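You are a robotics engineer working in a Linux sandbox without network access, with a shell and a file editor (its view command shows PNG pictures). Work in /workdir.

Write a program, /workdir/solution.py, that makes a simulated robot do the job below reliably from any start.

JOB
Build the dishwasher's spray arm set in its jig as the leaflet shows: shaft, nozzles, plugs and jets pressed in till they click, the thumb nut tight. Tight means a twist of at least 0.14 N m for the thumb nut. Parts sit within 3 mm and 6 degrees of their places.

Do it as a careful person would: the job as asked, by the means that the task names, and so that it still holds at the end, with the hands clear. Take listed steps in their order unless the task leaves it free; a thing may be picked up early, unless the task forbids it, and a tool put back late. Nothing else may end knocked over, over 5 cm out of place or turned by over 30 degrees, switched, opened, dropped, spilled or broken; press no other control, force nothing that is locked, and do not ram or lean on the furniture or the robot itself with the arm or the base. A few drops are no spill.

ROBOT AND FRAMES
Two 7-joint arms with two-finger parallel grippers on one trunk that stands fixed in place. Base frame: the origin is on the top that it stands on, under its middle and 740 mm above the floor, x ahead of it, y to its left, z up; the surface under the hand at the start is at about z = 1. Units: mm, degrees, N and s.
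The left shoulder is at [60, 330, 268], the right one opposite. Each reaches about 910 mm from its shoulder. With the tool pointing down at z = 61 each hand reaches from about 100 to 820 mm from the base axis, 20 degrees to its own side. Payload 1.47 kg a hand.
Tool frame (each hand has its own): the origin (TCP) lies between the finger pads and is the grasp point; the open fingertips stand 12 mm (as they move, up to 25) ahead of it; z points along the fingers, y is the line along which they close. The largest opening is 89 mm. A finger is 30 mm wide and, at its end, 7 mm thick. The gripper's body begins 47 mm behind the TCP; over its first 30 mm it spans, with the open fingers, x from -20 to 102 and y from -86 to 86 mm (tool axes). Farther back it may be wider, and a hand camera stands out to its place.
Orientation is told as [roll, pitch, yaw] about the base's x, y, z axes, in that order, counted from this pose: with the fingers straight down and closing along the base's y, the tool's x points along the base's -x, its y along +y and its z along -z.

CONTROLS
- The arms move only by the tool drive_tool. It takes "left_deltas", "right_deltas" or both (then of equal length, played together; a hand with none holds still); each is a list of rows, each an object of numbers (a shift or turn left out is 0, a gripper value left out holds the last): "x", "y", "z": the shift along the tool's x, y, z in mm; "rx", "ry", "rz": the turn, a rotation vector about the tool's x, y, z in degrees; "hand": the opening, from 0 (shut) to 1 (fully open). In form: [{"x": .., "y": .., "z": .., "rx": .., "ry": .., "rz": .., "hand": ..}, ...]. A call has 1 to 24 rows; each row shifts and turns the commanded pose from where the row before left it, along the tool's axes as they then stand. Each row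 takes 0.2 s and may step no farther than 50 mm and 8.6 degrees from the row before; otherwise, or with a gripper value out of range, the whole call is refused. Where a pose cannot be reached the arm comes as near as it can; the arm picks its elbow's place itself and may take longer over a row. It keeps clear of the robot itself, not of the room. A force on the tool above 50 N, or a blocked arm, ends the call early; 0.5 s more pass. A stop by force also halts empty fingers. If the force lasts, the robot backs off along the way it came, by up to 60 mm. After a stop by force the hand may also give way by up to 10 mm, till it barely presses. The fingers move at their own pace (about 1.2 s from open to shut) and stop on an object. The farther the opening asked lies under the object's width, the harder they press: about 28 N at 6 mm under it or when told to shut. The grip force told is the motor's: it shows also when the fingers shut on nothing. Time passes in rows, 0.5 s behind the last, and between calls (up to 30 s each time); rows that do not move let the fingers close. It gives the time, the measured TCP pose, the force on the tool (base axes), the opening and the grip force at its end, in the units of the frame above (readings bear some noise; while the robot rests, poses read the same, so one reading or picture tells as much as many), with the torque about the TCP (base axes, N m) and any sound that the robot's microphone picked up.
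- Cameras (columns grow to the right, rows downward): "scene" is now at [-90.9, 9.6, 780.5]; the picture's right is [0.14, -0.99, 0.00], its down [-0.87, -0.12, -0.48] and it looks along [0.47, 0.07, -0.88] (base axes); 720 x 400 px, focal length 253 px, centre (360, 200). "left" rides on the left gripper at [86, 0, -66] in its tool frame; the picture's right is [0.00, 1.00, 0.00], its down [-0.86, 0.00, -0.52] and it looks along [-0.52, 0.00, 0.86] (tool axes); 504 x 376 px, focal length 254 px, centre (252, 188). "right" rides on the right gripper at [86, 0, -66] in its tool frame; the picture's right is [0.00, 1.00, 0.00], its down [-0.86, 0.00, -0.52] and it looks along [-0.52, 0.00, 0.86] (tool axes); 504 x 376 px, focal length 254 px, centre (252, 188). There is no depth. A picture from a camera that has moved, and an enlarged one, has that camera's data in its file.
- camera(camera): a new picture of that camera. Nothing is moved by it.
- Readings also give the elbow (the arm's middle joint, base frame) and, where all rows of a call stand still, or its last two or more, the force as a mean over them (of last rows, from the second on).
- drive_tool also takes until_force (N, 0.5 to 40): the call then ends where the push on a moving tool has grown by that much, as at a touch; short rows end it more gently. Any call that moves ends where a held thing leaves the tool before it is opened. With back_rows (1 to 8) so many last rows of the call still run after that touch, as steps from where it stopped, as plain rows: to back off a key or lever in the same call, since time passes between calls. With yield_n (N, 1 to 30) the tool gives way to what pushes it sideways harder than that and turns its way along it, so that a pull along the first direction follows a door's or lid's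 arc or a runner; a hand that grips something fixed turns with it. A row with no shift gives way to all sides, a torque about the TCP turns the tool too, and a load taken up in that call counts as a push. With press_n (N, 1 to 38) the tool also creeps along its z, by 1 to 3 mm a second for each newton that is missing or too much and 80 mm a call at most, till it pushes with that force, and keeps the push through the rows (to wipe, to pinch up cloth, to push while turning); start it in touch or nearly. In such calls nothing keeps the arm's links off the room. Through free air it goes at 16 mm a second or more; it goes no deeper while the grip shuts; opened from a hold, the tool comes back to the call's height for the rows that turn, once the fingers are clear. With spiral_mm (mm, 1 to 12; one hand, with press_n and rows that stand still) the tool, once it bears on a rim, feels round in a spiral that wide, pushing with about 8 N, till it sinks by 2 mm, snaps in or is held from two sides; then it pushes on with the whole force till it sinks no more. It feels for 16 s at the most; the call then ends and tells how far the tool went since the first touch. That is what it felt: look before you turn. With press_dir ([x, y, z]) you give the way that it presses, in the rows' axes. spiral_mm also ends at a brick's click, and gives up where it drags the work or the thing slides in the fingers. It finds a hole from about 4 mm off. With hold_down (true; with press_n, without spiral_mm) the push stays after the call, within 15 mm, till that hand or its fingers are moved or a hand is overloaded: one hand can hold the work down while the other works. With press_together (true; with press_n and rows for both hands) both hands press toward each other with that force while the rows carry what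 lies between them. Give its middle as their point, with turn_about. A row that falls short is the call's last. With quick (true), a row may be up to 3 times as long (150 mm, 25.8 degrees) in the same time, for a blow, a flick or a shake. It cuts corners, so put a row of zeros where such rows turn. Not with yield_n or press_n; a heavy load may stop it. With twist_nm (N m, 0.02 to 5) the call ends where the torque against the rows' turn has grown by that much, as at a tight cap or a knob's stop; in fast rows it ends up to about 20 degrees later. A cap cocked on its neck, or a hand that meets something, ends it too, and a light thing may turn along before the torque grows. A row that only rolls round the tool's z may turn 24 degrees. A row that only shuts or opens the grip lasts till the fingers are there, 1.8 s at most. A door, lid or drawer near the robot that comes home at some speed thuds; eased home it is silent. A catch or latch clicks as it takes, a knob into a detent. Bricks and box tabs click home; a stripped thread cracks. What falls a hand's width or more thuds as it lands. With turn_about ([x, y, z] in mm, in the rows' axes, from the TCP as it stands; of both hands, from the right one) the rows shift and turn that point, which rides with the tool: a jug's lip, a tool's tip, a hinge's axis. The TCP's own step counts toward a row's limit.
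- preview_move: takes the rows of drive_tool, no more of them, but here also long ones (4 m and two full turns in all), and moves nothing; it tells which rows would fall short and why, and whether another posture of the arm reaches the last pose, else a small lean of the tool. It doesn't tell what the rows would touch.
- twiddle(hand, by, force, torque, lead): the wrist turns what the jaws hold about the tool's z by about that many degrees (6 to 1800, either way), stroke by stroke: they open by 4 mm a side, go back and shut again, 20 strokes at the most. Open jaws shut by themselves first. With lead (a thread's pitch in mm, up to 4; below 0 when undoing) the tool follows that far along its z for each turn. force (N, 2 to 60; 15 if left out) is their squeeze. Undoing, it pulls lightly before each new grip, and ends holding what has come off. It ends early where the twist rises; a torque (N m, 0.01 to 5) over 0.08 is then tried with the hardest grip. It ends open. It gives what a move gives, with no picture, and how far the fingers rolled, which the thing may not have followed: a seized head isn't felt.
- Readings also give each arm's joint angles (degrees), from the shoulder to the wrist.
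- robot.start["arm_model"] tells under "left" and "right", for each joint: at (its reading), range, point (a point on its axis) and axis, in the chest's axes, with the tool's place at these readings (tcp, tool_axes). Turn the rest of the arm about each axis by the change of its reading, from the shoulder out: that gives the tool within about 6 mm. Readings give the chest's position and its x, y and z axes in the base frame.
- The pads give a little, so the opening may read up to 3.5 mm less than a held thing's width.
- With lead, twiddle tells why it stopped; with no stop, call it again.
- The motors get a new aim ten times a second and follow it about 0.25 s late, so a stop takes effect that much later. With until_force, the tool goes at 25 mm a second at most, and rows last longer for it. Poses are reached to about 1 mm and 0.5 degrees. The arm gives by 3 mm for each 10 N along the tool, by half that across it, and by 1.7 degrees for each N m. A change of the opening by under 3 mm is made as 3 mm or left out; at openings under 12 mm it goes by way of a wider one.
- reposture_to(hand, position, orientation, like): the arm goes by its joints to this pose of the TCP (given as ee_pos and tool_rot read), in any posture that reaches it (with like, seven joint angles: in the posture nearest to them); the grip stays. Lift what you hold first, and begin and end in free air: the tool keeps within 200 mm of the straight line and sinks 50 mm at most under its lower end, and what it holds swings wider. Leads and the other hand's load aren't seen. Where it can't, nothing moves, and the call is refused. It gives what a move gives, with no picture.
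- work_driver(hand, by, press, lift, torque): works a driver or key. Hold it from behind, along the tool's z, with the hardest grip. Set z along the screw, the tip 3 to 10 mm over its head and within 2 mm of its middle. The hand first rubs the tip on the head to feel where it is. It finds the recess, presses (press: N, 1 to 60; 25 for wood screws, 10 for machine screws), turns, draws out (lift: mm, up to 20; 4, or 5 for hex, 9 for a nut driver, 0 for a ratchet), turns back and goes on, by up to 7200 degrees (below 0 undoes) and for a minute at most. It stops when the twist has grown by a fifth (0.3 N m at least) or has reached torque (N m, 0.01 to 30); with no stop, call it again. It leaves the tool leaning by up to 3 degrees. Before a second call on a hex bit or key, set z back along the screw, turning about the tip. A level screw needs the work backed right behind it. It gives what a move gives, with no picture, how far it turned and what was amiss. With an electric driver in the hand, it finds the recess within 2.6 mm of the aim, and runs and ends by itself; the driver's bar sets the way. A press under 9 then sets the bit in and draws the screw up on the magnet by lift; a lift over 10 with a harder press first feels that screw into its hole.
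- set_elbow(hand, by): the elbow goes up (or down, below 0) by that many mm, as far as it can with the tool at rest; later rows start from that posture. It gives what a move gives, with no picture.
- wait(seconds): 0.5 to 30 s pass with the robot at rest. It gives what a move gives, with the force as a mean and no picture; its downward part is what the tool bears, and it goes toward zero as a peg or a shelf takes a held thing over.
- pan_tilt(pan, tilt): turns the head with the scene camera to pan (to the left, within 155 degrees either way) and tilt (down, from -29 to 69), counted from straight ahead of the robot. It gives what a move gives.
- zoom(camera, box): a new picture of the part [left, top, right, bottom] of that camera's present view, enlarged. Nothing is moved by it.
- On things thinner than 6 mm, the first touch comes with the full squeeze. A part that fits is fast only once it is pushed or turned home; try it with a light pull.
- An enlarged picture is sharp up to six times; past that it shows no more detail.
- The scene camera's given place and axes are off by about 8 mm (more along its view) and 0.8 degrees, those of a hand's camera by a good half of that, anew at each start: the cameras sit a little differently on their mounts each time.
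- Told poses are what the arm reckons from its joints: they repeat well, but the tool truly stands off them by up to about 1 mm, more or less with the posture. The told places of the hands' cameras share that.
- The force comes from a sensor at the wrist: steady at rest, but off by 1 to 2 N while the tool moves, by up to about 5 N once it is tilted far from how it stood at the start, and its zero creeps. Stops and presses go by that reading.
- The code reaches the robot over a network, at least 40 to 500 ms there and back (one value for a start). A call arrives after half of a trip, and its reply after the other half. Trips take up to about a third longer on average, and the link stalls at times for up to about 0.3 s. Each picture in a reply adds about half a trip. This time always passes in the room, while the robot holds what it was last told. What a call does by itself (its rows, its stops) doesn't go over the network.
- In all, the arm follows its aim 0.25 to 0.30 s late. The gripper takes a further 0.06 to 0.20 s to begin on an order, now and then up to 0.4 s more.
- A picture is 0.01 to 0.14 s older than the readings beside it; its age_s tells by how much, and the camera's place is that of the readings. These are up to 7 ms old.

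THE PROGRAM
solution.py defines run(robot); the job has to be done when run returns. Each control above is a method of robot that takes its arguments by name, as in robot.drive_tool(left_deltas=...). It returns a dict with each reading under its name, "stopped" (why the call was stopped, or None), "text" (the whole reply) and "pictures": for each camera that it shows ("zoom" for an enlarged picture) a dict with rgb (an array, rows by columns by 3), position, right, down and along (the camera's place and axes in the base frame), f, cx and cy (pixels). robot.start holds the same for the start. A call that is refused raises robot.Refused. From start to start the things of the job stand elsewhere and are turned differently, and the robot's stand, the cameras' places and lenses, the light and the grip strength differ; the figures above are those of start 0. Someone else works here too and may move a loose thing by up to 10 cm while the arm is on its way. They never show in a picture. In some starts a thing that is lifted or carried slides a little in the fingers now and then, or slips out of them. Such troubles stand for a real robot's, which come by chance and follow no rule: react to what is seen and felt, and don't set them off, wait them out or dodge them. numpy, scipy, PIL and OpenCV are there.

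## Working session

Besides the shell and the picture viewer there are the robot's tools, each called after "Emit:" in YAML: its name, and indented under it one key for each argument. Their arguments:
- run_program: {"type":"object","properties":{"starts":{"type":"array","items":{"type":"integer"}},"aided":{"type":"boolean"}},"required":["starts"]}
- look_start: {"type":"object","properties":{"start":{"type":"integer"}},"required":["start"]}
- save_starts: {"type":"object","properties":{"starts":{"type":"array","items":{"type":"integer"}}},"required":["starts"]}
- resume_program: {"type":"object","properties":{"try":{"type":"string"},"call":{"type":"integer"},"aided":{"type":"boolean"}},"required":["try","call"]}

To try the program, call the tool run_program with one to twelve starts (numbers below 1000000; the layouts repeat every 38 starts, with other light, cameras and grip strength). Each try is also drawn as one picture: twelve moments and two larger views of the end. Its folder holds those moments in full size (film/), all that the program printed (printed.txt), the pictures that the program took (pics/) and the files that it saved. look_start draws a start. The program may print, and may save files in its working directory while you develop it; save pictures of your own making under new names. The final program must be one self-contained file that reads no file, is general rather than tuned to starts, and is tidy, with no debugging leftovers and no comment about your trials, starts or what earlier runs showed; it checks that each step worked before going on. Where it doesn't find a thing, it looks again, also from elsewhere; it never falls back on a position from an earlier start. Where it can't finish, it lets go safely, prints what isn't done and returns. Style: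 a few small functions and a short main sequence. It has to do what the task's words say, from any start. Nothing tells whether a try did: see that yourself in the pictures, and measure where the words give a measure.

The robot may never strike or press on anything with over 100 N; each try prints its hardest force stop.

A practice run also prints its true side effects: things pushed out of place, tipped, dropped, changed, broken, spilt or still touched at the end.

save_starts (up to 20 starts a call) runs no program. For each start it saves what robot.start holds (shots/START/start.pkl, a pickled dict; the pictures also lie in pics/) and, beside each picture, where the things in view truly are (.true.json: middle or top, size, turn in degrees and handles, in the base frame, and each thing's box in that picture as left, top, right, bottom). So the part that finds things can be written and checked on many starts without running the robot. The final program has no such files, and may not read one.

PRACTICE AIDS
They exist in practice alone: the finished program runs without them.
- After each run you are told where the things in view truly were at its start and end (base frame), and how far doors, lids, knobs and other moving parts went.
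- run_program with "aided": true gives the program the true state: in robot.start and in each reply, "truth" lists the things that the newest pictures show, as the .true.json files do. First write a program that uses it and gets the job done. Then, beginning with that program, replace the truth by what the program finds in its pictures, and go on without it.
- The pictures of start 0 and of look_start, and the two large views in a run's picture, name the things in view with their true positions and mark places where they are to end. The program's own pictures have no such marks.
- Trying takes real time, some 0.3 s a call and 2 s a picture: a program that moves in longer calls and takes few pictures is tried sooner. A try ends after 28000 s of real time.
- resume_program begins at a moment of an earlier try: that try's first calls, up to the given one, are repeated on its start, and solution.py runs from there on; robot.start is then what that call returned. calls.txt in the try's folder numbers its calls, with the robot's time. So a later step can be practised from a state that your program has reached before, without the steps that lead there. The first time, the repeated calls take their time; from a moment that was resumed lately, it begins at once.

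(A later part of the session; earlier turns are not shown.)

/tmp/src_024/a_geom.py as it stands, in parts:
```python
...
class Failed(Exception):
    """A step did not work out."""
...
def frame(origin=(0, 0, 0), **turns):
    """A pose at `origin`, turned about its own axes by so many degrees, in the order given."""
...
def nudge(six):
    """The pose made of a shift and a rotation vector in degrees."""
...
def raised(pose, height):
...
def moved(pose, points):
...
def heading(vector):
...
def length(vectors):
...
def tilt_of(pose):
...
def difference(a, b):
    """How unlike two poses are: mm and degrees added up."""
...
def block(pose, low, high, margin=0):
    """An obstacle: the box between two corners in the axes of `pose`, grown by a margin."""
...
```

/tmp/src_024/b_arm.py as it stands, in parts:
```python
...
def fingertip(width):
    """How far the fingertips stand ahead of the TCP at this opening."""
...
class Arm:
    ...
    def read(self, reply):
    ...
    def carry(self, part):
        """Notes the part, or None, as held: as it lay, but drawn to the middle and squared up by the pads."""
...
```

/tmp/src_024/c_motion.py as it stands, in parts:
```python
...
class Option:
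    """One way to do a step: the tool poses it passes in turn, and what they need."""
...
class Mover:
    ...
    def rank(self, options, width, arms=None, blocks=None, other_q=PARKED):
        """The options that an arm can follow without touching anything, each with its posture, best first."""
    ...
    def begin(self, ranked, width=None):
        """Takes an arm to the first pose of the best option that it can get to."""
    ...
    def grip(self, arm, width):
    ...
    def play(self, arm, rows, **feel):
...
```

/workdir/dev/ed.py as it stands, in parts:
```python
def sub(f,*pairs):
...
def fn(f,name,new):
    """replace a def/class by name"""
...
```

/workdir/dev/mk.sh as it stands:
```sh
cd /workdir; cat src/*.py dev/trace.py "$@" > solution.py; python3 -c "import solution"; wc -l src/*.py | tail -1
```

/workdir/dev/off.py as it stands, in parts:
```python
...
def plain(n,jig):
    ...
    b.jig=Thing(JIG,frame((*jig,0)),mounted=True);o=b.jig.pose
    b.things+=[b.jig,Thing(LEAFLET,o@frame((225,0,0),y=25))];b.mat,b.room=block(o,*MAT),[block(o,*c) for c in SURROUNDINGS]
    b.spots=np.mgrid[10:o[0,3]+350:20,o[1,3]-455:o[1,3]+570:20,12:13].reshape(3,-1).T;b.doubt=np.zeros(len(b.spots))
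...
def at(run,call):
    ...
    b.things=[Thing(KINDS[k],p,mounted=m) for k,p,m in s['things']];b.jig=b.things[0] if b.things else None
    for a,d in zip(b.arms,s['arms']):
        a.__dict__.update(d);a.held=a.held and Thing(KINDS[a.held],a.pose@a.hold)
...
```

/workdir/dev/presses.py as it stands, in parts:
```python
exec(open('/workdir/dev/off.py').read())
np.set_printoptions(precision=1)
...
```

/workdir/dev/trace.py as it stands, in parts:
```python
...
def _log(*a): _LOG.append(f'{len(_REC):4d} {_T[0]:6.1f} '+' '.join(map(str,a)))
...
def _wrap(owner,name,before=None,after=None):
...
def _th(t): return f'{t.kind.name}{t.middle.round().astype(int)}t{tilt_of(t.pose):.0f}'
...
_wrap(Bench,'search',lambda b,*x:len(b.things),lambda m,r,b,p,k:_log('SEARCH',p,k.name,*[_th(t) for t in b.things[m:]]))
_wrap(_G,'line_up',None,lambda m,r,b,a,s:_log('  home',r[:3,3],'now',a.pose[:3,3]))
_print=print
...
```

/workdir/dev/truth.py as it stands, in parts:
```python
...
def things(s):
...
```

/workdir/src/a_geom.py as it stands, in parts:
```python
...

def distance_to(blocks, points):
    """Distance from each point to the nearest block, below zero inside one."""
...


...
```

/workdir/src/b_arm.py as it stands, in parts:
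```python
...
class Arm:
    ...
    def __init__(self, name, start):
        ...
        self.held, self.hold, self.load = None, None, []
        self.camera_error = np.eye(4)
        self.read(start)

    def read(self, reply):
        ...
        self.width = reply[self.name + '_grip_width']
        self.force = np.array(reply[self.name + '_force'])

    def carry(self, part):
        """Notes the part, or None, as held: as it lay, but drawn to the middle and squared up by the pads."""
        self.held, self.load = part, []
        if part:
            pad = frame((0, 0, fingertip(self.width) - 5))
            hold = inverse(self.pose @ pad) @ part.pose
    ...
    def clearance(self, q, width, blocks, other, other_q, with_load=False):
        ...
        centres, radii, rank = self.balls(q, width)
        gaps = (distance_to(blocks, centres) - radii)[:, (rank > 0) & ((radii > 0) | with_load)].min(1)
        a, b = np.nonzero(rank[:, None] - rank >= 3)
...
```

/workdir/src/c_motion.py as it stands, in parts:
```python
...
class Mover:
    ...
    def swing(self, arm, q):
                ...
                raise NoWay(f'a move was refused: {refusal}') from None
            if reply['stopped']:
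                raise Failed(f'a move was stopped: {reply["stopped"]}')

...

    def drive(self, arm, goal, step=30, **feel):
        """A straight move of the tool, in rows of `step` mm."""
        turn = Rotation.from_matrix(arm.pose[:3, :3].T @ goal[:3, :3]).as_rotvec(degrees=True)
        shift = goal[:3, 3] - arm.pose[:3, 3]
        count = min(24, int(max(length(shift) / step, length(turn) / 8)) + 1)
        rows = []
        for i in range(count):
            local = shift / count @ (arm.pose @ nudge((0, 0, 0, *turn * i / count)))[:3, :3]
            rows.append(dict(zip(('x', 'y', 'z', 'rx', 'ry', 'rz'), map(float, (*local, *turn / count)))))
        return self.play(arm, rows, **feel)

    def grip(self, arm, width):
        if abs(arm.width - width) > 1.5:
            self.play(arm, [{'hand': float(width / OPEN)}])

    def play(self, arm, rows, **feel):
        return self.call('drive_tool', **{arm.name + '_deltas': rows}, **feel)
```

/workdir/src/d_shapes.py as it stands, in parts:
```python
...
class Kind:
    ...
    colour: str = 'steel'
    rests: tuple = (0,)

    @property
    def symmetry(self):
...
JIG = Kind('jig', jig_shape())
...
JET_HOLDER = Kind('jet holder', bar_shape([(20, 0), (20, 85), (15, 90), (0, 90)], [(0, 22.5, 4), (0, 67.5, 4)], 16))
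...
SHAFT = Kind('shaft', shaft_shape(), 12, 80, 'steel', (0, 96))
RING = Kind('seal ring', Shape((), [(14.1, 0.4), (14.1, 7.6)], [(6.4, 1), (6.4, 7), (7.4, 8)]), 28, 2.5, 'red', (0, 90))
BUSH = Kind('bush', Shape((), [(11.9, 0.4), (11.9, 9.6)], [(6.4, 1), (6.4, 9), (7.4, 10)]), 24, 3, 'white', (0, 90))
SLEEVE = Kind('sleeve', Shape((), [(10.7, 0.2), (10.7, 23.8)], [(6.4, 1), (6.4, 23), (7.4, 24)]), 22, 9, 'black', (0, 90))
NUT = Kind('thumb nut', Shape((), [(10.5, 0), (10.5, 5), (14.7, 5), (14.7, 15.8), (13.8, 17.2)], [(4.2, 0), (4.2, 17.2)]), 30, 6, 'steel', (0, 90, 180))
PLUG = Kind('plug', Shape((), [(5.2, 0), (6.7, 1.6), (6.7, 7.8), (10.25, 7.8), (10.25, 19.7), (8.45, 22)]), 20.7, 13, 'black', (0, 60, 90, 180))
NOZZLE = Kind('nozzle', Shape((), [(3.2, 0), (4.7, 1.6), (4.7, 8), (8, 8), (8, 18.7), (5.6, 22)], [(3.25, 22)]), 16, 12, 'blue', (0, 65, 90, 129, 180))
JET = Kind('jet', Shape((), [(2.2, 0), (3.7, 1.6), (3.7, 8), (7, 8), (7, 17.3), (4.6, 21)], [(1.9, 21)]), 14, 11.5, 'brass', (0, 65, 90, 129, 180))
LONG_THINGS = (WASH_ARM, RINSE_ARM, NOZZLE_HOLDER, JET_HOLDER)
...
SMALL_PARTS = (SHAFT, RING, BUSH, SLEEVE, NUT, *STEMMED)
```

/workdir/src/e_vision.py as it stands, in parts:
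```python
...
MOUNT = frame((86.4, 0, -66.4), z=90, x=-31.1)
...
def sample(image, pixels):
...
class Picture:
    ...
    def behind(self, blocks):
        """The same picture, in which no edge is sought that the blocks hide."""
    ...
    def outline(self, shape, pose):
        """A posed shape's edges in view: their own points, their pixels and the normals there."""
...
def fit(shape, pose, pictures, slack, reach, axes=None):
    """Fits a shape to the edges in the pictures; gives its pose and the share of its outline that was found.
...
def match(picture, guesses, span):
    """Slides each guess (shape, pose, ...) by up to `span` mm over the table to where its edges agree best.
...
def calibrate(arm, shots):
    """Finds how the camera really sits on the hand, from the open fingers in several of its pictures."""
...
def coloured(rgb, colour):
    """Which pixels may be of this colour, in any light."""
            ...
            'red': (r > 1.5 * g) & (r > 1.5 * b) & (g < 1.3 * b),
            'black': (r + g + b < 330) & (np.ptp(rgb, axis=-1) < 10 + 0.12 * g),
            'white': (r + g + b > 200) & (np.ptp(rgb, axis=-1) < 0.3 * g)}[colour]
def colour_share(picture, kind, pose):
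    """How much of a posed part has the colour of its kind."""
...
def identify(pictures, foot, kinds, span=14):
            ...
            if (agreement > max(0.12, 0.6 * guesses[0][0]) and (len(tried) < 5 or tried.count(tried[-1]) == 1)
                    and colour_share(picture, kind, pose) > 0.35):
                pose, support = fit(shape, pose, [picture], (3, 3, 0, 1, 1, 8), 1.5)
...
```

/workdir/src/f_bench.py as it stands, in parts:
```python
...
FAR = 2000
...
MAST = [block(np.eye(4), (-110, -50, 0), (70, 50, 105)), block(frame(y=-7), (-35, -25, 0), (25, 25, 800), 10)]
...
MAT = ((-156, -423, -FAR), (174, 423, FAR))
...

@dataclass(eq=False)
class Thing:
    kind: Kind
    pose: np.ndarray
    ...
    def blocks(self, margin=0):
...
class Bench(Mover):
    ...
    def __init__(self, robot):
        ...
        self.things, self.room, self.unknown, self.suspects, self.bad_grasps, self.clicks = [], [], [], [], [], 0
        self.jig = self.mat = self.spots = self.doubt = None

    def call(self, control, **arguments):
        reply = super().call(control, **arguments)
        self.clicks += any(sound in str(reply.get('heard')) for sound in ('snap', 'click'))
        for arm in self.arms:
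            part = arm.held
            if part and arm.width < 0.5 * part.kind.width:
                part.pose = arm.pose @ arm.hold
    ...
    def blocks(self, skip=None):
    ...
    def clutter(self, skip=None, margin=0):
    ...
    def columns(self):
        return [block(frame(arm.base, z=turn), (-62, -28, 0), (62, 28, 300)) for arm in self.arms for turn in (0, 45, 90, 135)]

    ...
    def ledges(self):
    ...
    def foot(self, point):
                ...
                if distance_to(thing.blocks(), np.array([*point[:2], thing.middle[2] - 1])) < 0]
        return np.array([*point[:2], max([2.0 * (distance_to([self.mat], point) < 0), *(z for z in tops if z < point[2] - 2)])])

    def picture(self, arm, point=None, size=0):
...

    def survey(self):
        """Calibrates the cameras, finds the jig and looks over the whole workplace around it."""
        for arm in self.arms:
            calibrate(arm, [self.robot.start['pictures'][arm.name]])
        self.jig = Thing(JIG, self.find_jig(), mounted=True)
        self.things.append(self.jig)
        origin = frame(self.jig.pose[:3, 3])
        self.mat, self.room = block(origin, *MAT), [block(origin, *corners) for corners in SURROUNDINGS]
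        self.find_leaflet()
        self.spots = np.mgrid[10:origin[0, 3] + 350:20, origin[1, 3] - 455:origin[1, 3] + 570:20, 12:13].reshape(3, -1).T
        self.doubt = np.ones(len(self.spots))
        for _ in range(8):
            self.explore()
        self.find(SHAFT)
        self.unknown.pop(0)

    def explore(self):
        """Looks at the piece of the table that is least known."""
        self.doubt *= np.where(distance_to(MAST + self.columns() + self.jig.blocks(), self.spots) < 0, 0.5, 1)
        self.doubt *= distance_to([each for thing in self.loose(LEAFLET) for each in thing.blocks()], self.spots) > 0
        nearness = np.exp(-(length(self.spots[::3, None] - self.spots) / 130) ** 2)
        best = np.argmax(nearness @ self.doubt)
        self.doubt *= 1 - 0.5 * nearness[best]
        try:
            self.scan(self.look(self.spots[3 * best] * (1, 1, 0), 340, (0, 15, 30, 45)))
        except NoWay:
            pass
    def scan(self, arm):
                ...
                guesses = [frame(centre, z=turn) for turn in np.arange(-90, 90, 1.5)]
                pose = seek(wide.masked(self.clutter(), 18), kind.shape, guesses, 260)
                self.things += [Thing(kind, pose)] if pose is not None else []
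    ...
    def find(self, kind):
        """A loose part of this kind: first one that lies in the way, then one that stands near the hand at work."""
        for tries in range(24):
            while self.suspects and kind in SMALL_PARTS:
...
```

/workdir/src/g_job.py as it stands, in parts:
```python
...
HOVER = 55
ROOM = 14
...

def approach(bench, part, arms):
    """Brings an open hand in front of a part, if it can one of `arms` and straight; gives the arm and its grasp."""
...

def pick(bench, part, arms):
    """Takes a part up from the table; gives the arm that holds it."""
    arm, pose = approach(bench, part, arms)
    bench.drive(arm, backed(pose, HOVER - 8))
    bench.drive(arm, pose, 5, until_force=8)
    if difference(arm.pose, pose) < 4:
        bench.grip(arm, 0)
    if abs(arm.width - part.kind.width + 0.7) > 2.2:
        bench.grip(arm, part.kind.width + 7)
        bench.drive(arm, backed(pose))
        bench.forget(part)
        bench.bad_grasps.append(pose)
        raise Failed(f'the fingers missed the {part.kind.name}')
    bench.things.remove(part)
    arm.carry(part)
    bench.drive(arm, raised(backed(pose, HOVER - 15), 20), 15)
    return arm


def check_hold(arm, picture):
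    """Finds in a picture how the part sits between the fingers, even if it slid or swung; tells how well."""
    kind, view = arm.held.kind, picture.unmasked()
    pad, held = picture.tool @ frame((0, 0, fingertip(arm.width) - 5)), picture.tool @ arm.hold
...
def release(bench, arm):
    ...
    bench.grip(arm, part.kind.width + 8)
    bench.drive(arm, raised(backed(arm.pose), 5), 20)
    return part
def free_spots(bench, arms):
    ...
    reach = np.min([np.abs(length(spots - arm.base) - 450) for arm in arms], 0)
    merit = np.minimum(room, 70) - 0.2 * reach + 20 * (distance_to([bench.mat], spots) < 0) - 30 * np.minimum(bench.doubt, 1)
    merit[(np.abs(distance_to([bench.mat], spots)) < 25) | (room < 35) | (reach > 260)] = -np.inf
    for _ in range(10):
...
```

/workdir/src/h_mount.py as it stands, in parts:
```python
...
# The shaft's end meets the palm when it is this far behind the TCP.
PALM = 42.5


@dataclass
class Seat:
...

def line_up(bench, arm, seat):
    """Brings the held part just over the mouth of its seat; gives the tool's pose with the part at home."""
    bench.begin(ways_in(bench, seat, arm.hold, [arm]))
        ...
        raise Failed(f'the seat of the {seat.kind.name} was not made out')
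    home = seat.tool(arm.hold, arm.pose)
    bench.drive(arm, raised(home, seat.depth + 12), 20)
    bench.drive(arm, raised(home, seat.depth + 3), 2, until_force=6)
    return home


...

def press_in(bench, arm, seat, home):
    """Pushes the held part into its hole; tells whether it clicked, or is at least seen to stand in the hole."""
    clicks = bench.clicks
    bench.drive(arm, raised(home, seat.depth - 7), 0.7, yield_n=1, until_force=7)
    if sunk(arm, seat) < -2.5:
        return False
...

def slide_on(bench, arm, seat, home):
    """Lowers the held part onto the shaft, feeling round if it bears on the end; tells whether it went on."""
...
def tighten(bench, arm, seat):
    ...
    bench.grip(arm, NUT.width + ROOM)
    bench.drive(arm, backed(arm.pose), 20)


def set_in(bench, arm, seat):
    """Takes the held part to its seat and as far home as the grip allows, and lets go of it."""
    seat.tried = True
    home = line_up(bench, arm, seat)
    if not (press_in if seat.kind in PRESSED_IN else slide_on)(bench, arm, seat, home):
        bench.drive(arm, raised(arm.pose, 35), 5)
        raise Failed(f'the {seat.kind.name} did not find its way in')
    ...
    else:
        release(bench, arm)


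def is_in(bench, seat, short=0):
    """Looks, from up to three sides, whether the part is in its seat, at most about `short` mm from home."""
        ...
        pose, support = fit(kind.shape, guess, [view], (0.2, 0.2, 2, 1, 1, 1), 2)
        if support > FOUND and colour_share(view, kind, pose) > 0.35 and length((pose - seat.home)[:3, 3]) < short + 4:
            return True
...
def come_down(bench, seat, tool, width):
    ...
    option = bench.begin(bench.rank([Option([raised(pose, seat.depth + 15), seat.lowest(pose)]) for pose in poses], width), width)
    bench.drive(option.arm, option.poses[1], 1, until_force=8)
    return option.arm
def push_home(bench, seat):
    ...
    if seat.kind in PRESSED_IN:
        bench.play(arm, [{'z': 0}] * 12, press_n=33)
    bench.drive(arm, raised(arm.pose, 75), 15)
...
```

```bash
cd /workdir && rm -rf /tmp/src_025 && cp -r src /tmp/src_025 && cat > /tmp/e.py <<'E'
exec(open('/workdir/dev/ed.py').read())
# ---- geometry
sub('a_','''def distance_to(''','''def pillar(foot, radius, height):
    """The blocks that make up an upright cylinder."""
    return [block(frame(foot, z=turn), (-radius, -0.42 * radius, 0), (radius, 0.42 * radius, height)) for turn in (0, 45, 90, 135)]


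def distance_to(''')
# ---- arm
sub('b_','''        self.camera_error = np.eye(4)
''','''        self.camera_error = self.aim = np.eye(4)
''','''        self.force = np.array(reply[self.name + '_force'])
''','''        self.force = np.array(reply[self.name + '_force'])
        self.note_aim(self.aim)

    def note_aim(self, pose):
        """Keeps the pose that the tool was told to take, from which the next rows count, unless it ended elsewhere."""
        self.aim = pose if difference(pose, self.pose) < 2 else self.pose
''','''        gaps = (distance_to(blocks, centres) - radii)[''','''        gaps = (distance_to(blocks, centres) - radii - 9 * (rank < 5))[''')
# ---- motion
sub('c_','''            if reply['stopped']:
                raise Failed(f'a move was stopped''','''            arm.note_aim(path[-1])
            if reply['stopped']:
                raise Failed(f'a move was stopped''')
fn('c_','drive','''
    def drive(self, arm, goal, step=30, **feel):
        """A straight move of the tool, in rows of `step` mm; tells whether it was stopped."""
        start, arm.aim = arm.aim, goal
        turn = Rotation.from_matrix(start[:3, :3].T @ goal[:3, :3]).as_rotvec(degrees=True)
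        shift = (goal - start)[:3, 3]
        count = min(24, int(max(length(shift) / step, length(turn) / 8)) + 1)
        rows = []
        for i in range(count):
            local = shift / count @ (start @ nudge((0, 0, 0, *turn * i / count)))[:3, :3]
            rows.append(dict(zip(('x', 'y', 'z', 'rx', 'ry', 'rz'), map(float, (*local, *turn / count)))))
        stopped = self.play(arm, rows, **feel)['stopped']
        if stopped:
            arm.note_aim(frame(shift * ((arm.pose - goal)[:3, 3] @ shift) / (shift @ shift + 1e-9)) @ goal)
        return bool(stopped)
''')
# ---- shapes
sub('d_','''    rests: tuple = (0,)
''','''    rests: tuple = (0,)
    count: int = 1
''',"""'white', (0, 90))""","""'white', (0, 90), 2)""","""(0, 60, 90, 180))""","""(0, 60, 90, 180), 2)""",
"""'blue', (0, 65, 90, 129, 180))""","""'blue', (0, 65, 90, 129, 180), 6)""","""'brass', (0, 65, 90, 129, 180))""","""'brass', (0, 65, 90, 129, 180), 4)""")
# ---- vision
sub('e_',"""< 10 + 0.12 * g),""","""< 10 + 0.12 * g) & (g < 0.54 * (r + b) + 2),""",
"""colour_share(picture, kind, pose) > 0.35""","""has_colour(picture, kind, pose)""")
fn('e_','colour_share','''
def has_colour(picture, kind, pose):
    """Whether enough of a posed part has the colour of its kind."""
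    pixels = picture.outline(kind.shape, pose)[1]
    pixels = 0.8 * pixels + 0.2 * pixels.mean(0)
    return np.mean(coloured(sample(picture.rgb, pixels), kind.colour) * sample(picture.clear, pixels)) > 0.28
''')
fn('e_','seek','''
def seek(picture, shape, poses, span, least=0.62):
    """Finds a long thing within `span` mm of one of the poses; gives its pose, or None if it is not in plain view."""
    results = [(least, None)]
    for agreement, _, guess in match(picture, [(shape, pose) for pose in poses], span)[:3]:
        pose, _ = fit(shape, guess, [picture], (5, 5, 0, 0, 0, 3), 4)
        if sample(picture.clear, picture.outline(shape, pose)[1]).mean() > 0.6:
            _, support = fit(shape, pose, [picture], (3, 3, 2, 1, 1, 1), 3)
            results.append((max(support, (support + agreement) / 2), pose))
    return max(results, key=lambda result: result[0])[1]
''')
# ---- bench
s=open('/workdir/src/f_bench.py').read()
a=s.index('MAST = ');b=s.index('\n\n@dataclass')
s=s[:a]+'''MAST = [*pillar((0, 0, 0), 50, 60), block(np.eye(4), (-110, -28, 84), (74, 28, 108)),
        block(frame(y=-7), (-35, -25, 0), (25, 25, 800), 10)]
# Measured from the jig: the 2 mm mats; then the walls and what stands at the next workplace, which the arms keep out of.
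MATS = [((-156, -423, -FAR), (174, 423, FAR)), ((-156, -FAR, -FAR), (174, -441, FAR))]
SURROUNDINGS = [((-FAR, 585, 0), (FAR, FAR, FAR)), ((375, -FAR, 0), (FAR, FAR, FAR)),
                ((-105, -FAR, 0), (-10, -458, 12)), ((-150, -FAR, 0), (32, -470, 12)),
                ((55, -FAR, 0), (176, -500, 57)), ((-110, -FAR, 0), (0, -540, 36)),
                ((-200, -FAR, 0), (400, -700, 130)), ((170, -FAR, 0), (400, -750, 270))]
'''+s[b:]
open('/workdir/src/f_bench.py','w').write(s)
sub('f_','self.jig = self.mat = ','self.jig = self.mats = ','distance_to([self.mat], point)','distance_to(self.mats, point)',
'''        self.clicks += any(sound in str(reply.get('heard')) for sound in ('snap', 'click'))
''','''        heard = str(reply.get('heard'))
        self.clicks += heard.count('snap') + heard.count('click') - heard.count('pop')
''','''if part and arm.width < 0.5 * part.kind.width:''','''if part and (arm.width < 0.5 * part.kind.width or 'left the tool' in str(reply['stopped'])):''',
'''[block(frame(arm.base, z=turn), (-62, -28, 0), (62, 28, 300)) for arm in self.arms for turn in (0, 45, 90, 135)]''',
'''[each for arm in self.arms for each in pillar(arm.base, 62, 300)]''',
'''kind.shape, guesses, 260)''','''kind.shape, guesses, 260, 0.62 if kind is JET_HOLDER else 0.53)''')
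fn('f_','survey','''
    def survey(self):
        """Calibrates the cameras, finds the jig and looks over the whole workplace around it."""
        for arm in self.arms:
            calibrate(arm, [self.robot.start['pictures'][arm.name]])
        self.jig = Thing(JIG, self.find_jig(), mounted=True)
        self.things.append(self.jig)
        x, y, _ = origin = self.jig.pose[:3, 3]
        self.mats, self.room = ([block(frame(origin), *corners) for corners in boxes] for boxes in (MATS, SURROUNDINGS))
        self.find_leaflet()
        self.spots = np.mgrid[10:x + 350:20, y - 495:y + 570:20, 12:13].reshape(3, -1).T
        self.doubt = np.zeros(len(self.spots))
        self.take_stock()
        self.find(SHAFT)
        self.unknown.pop(0)

    def take_stock(self):
        """Looks over the whole table afresh, and a second time while anything of the set is lacking."""
        self.things = [thing for thing in self.things if thing.mounted or thing.kind not in SMALL_PARTS]
        for looks in range(16):
            kinds = [thing.kind for thing in self.things]
            if looks >= 8 and all(kinds.count(kind) >= kind.count for kind in SMALL_PARTS + LONG_THINGS):
                break
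            self.doubt += {0: 1, 10: 0.3}.get(looks, 0)
            self.explore(340 if looks < 8 or all(kind in kinds for kind in LONG_THINGS) else 420)
''')
fn('f_','explore','''
    def explore(self, distance=340):
        """Looks at the piece of the table that is least known."""
        taken = distance_to(MAST + self.columns() + self.room + self.clutter(), self.spots) < 6
        nearness = np.exp(-(length(self.spots[::3, None] - self.spots) / 130) ** 2)
        best = np.argmax(nearness @ (self.doubt * ~taken))
        self.doubt *= 1 - 0.5 * nearness[best]
        try:
            self.scan(self.look(self.spots[3 * best] * (1, 1, 0), distance, (0, 15, 30, 45)))
        except NoWay:
            pass
''')
sub('f_','''        for tries in range(24):''','''        for tries in range(20):''',
'''            self.explore()
            self.suspects = self.ledges() if tries % 8 == 6 and''','''            if tries % 8 == 6:
                self.take_stock()
            else:
                self.explore()
            self.suspects = self.ledges() if tries % 8 == 4 and''')
# ---- job
sub('g_','distance_to([bench.mat], spots) < 0','distance_to(bench.mats, spots) < 0','np.abs(distance_to([bench.mat], spots))','np.abs(distance_to(bench.mats, spots))')
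fn('g_','approach','''
def ways_to_take(bench, part, arms, straight):
    """The grasps that an arm can make, best first, and the opening for them: a narrow one only where it helps."""
    options = [Option([backed(pose), backed(pose, 25), pose], cost + 6 * bench.blind(backed(pose), part.middle, part)
                      + sum(3 for bad in bench.bad_grasps if difference(bad, pose) < 5))
               for pose, cost in grasps(part, straight)]
    widths = part.kind.width + ROOM, part.kind.width + ROOM / 2
    wide, narrow = (bench.rank(options, width, arms if straight else None, bench.blocks(part)) for width in widths)
    return (wide, widths[0]) if wide and all(wide[0].cost < option.cost + 2 for option in narrow) else (narrow, widths[1])


def dislodge(bench, part):
    """Pinches a part that no proper grasp fits, in any way, and draws it a little into the open."""
    points, floor = moved(part.pose, part.kind.shape.edges[:, :3]), bench.foot(part.middle)
    width = 6 + (part.kind.width if part.kind in (SHAFT, *LONG_THINGS) else 2 * length((points - floor)[:, :2]).max())
    obstacles = bench.blocks(part)[1:] + bench.columns()
    shift = max((25 * frame(z=turn)[:3, 0] for turn in range(0, 360, 15)),
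                key=lambda shift: distance_to(obstacles, floor + (0, 0, 8) + np.outer((0.3, 0.6, 1), shift)).sum())
    options = []
    for turn, aside, lean, high in itertools.product(range(0, 360, 15), (0, -6, 6, -11, 11), (0, -40), (0, 1)):
        pad = frame((*floor[:2], max(floor[2] + 7.5, high * (points[:, 2].max() + 2))), z=heading(part.pose[:, 1]) + turn)
        pose = pad @ frame((aside, 0, -lean / 8), y=lean, x=180) @ frame((0, 0, 5 - fingertip(20)))
        options.append(Option([backed(pose), pose, frame(shift + (0, 0, 3)) @ pose], abs(aside) / 3 - lean / 20 + 5 * high))
    option = bench.begin(bench.rank(options, width, None, bench.blocks(part)), width)
    bench.drive(option.arm, option.poses[1], 3, until_force=6)
    bench.grip(option.arm, 0)
    bench.drive(option.arm, frame(shift + (0, 0, 3)) @ option.arm.aim, 3, until_force=8)
    bench.grip(option.arm, width)
    bench.drive(option.arm, backed(option.arm.aim), 20)


def approach(bench, part, arms):
    """Brings an open hand in front of a part, if it can one of `arms` and straight; gives the arm and its grasp."""
    for _ in range(4):
        for straight in (True, False):
            ranked, width = ways_to_take(bench, part, arms, straight)
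            if ranked:
                break
        if ranked:
            arm, tilt = bench.begin(ranked, width).arm, tilt_of(part.pose)
            bench.call('wait', seconds=0.5)
        if ranked and bench.refresh(arm, part):
            poses = [pose for pose, _ in grasps(part, straight) if difference(backed(pose), arm.pose) < 12]
            if poses and abs(tilt_of(part.pose) - tilt) < 20:
                return arm, min(poses, key=lambda pose: difference(backed(pose), arm.pose))
        elif not bench.refresh(bench.look(part.middle, 230, (35, 20, 50), part), part):
            raise Failed(f'the {part.kind.name} is not where it was seen')
        elif not ways_to_take(bench, part, arms, False)[0]:
            dislodge(bench, part)
            break
    raise Failed(f'no grasp fits the {part.kind.name} as it lay')
''')
fn('g_','pick','''
def pick(bench, part, arms):
    """Takes a part up from the table; gives the arm that holds it."""
    try:
        arm, pose = approach(bench, part, arms)
        bench.drive(arm, backed(pose, HOVER - 8))
        bench.drive(arm, pose, 5, until_force=8)
        if difference(arm.pose, pose) < 2.8:
            bench.grip(arm, 0)
        if abs(arm.width - part.kind.width + 0.7) > max(2.2, 0.11 * part.kind.width):
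            bench.grip(arm, part.kind.width + ROOM / 2)
            bench.drive(arm, backed(pose))
            bench.bad_grasps.append(pose)
            raise Failed(f'the fingers missed the {part.kind.name}')
    except Failed:
        bench.forget(part)
        raise
    bench.things.remove(part)
    arm.carry(part)
    bench.drive(arm, raised(backed(pose, HOVER - 15), 20), 15)
    return arm
''')
sub('g_','raised(backed(arm.pose), 5), 20)','raised(backed(arm.aim), 5), 20)')
# ---- mount
sub('h_','''PALM = 42.5
''','''PALM = 42.5
# An arm that pushes down bends outward by this share of what it bends up.
SPLAY = 0.42
''','''"""Brings the held part just over the mouth of its seat; gives the tool's pose with the part at home."""''','''"""Brings the held part over the mouth of its seat, by a look at both."""''',
'''    home = seat.tool(arm.hold, arm.pose)
    bench.drive(arm, raised(home, seat.depth + 12), 20)
    bench.drive(arm, raised(home, seat.depth + 3), 2, until_force=6)
    return home
''','''    bench.drive(arm, over(arm, seat, 10), 20)
''','''def line_up(''','''def over(arm, seat, height=0):
    """The tool's pose with the held part this high over the mouth of its seat."""
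    return raised(seat.tool(arm.hold, arm.aim), seat.depth + height)


def line_up(''','colour_share(view, kind, pose) > 0.35','has_colour(view, kind, pose)',
'''    home = line_up(bench, arm, seat)
    if not (press_in if seat.kind in PRESSED_IN else slide_on)(bench, arm, seat, home):''','''    clicks = bench.clicks
    line_up(bench, arm, seat)
    if not (press_in if seat.kind in PRESSED_IN else slide_on)(bench, arm, seat):''',
'''        release(bench, arm)

''','''        release(bench, arm)
        seat.fast = bench.clicks > clicks

''','''bench.drive(arm, backed(arm.pose), 20)''','''bench.drive(arm, backed(arm.aim), 20)''',
'''option.poses[1], 1, until_force=8)''','''option.poses[1], 1, until_force=4 if seat.kind in PRESSED_IN else 8)''',
'''bench.play(arm, [{'z': 0}] * 12, press_n=33)''','''shove(bench, arm, 31)''',
'''        set_in(bench, arm, seat)
''','''        try:
            set_in(bench, arm, seat)
        except NoWay:
            arms[:] = [other for other in arms if other is not arm] or arms
            raise
''')
fn('h_','press_in','''
def bearing(arm, pose, lead):
    """What to tell an arm for it to bear straight down at this pose, bent by `lead` mm."""
    inward = (arm.base - pose[:3, 3]) * (1, 1, 0)
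    return frame(lead * (SPLAY * inward / length(inward) - (0, 0, 1))) @ pose


def shove(bench, arm, force):
    """Pushes straight down, step by step, till it clicks or takes the force; tells whether it clicked."""
    start, clicks = arm.pose, bench.clicks
    for depth in np.arange(2.5, 32, 2.5):
        gone = start[2, 3] - arm.pose[2, 3]
        goal = bearing(arm, raised(start, -gone), depth - gone)
        if bench.drive(arm, goal, 1):
            break
        arm.aim = goal
        if bench.clicks > clicks or arm.force[2] > force:
            break
    bench.drive(arm, arm.pose, 3)
    return bench.clicks > clicks


def find_hole(bench, arm, seat):
    """Touches the rim with the held part's stem, then dabs round the hole till the stem dips in; tells whether it did."""
    rim = frame(6.5 * seat.base.pose[:3, 0]) @ over(arm, seat)
    bench.drive(arm, bearing(arm, rim, -9))
    if not bench.drive(arm, bearing(arm, rim, 6), 0.6, until_force=3):
        return False
    # The camera cannot tell how far along its line of sight the part is; the touch does.
    sight = moved(arm.hold, (0, 0, 17)) - MOUNT[:3, 3]
    arm.hold = frame(-sunk(arm, seat) * sight / sight[2] * (0.8, 0, 1)) @ arm.hold
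    for aside in ((0, 0), (-1.3, 0), (1.3, 0), (0, -1.3), (0, 1.3), (-2.6, 0), (2.6, 0)):
        mouth = over(arm, seat) @ frame((*aside, 0))
        bench.drive(arm, raised(mouth, 5), 4)
        bench.drive(arm, raised(mouth, -1.3), 1.3)
        goal = bearing(arm, raised(mouth, -1.3), 2)
        arm.aim = raised(mouth, -1.3)
        bench.drive(arm, goal, 0.7)
        arm.aim = goal
        if sunk(arm, seat) > 1.1:
            return True
    return False


def press_in(bench, arm, seat):
    """Pushes the held part into its hole; tells whether it clicked, or is at least seen to stand in the hole."""
    if seat.kind is SHAFT:
        bench.drive(arm, over(arm, seat, -7), 0.7, yield_n=1, until_force=7)
    elif not find_hole(bench, arm, seat):
        return False
    if shove(bench, arm, 26):
        return True
    check_hold(arm, bench.picture(arm, seat.mark + (0, 0, 8), 70).behind(seat.base.blocks()))
    return tilt_of(arm.pose @ arm.hold) < 10 and sunk(arm, seat) > 0.5
''')
fn('h_','slide_on','''
def slide_on(bench, arm, seat):
    """Lowers the held part onto the shaft, feeling round if it bears on the end; tells whether it went on."""
    way, enough = (6, 2.5) if seat.kind is NUT else (20, 6)
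    bench.drive(arm, over(arm, seat, 3), 2, until_force=6)
    bench.drive(arm, over(arm, seat, -way), 0.7, yield_n=1, until_force=7)
    if sunk(arm, seat) < enough:
        bench.play(arm, [{'z': 0}] * 3, press_n=9, spiral_mm=4)
    if sunk(arm, seat) > enough and seat.kind is not NUT:
        bench.drive(arm, seat.lowest(raised(arm.aim, sunk(arm, seat) - seat.depth)), 3, yield_n=2, until_force=8)
    return sunk(arm, seat) > enough
''')
sub('/workdir/dev/trace.py',"""_log('  home',r[:3,3],'now',a.pose[:3,3]))""","""_log('  home',over(a,s,-s.depth)[:3,3],'now',a.pose[:3,3]))
_wrap(_G,'find_hole',lambda b,a,s:(a.hold,len(_REC)),lambda m,r,b,a,s:_log('  HOLE',r,'dabs',(len(_REC)-m[1]-2)//3,'dz %.1f sunk %.1f'%((a.hold-m[0])[2,3],sunk(a,s))))
_wrap(_G,'shove',lambda b,a,f:len(_REC),lambda m,r,b,a,f:_log('  SHOVE',r,*[f"{np.array(x[2][a.name+'_force']).round().astype(int)}{x[2][a.name+'_ee_pos'][2]}" for x in _REC[m:]]))
_wrap(_G,'dislodge',lambda b,p:_log('  DISLODGE',_th(p)))
_wrap(Bench,'take_stock',lambda b:_log('STOCK'))""","'mat'","'mats'")
sub('/workdir/dev/off.py','b.mat,b.room=block(o,*MAT),','b.mats,b.room=[block(o,*c) for c in MATS],',"""    for a,d in zip(b.arms,s['arms']):""","""    if b.jig: o=frame(b.jig.pose[:3,3]);b.mats,b.room=[block(o,*c) for c in MATS],[block(o,*c) for c in SURROUNDINGS]
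    for a,d in zip(b.arms,s['arms']):""")
E
python3 /tmp/e.py && sh dev/mk.sh
```

```text
 1559 total
```

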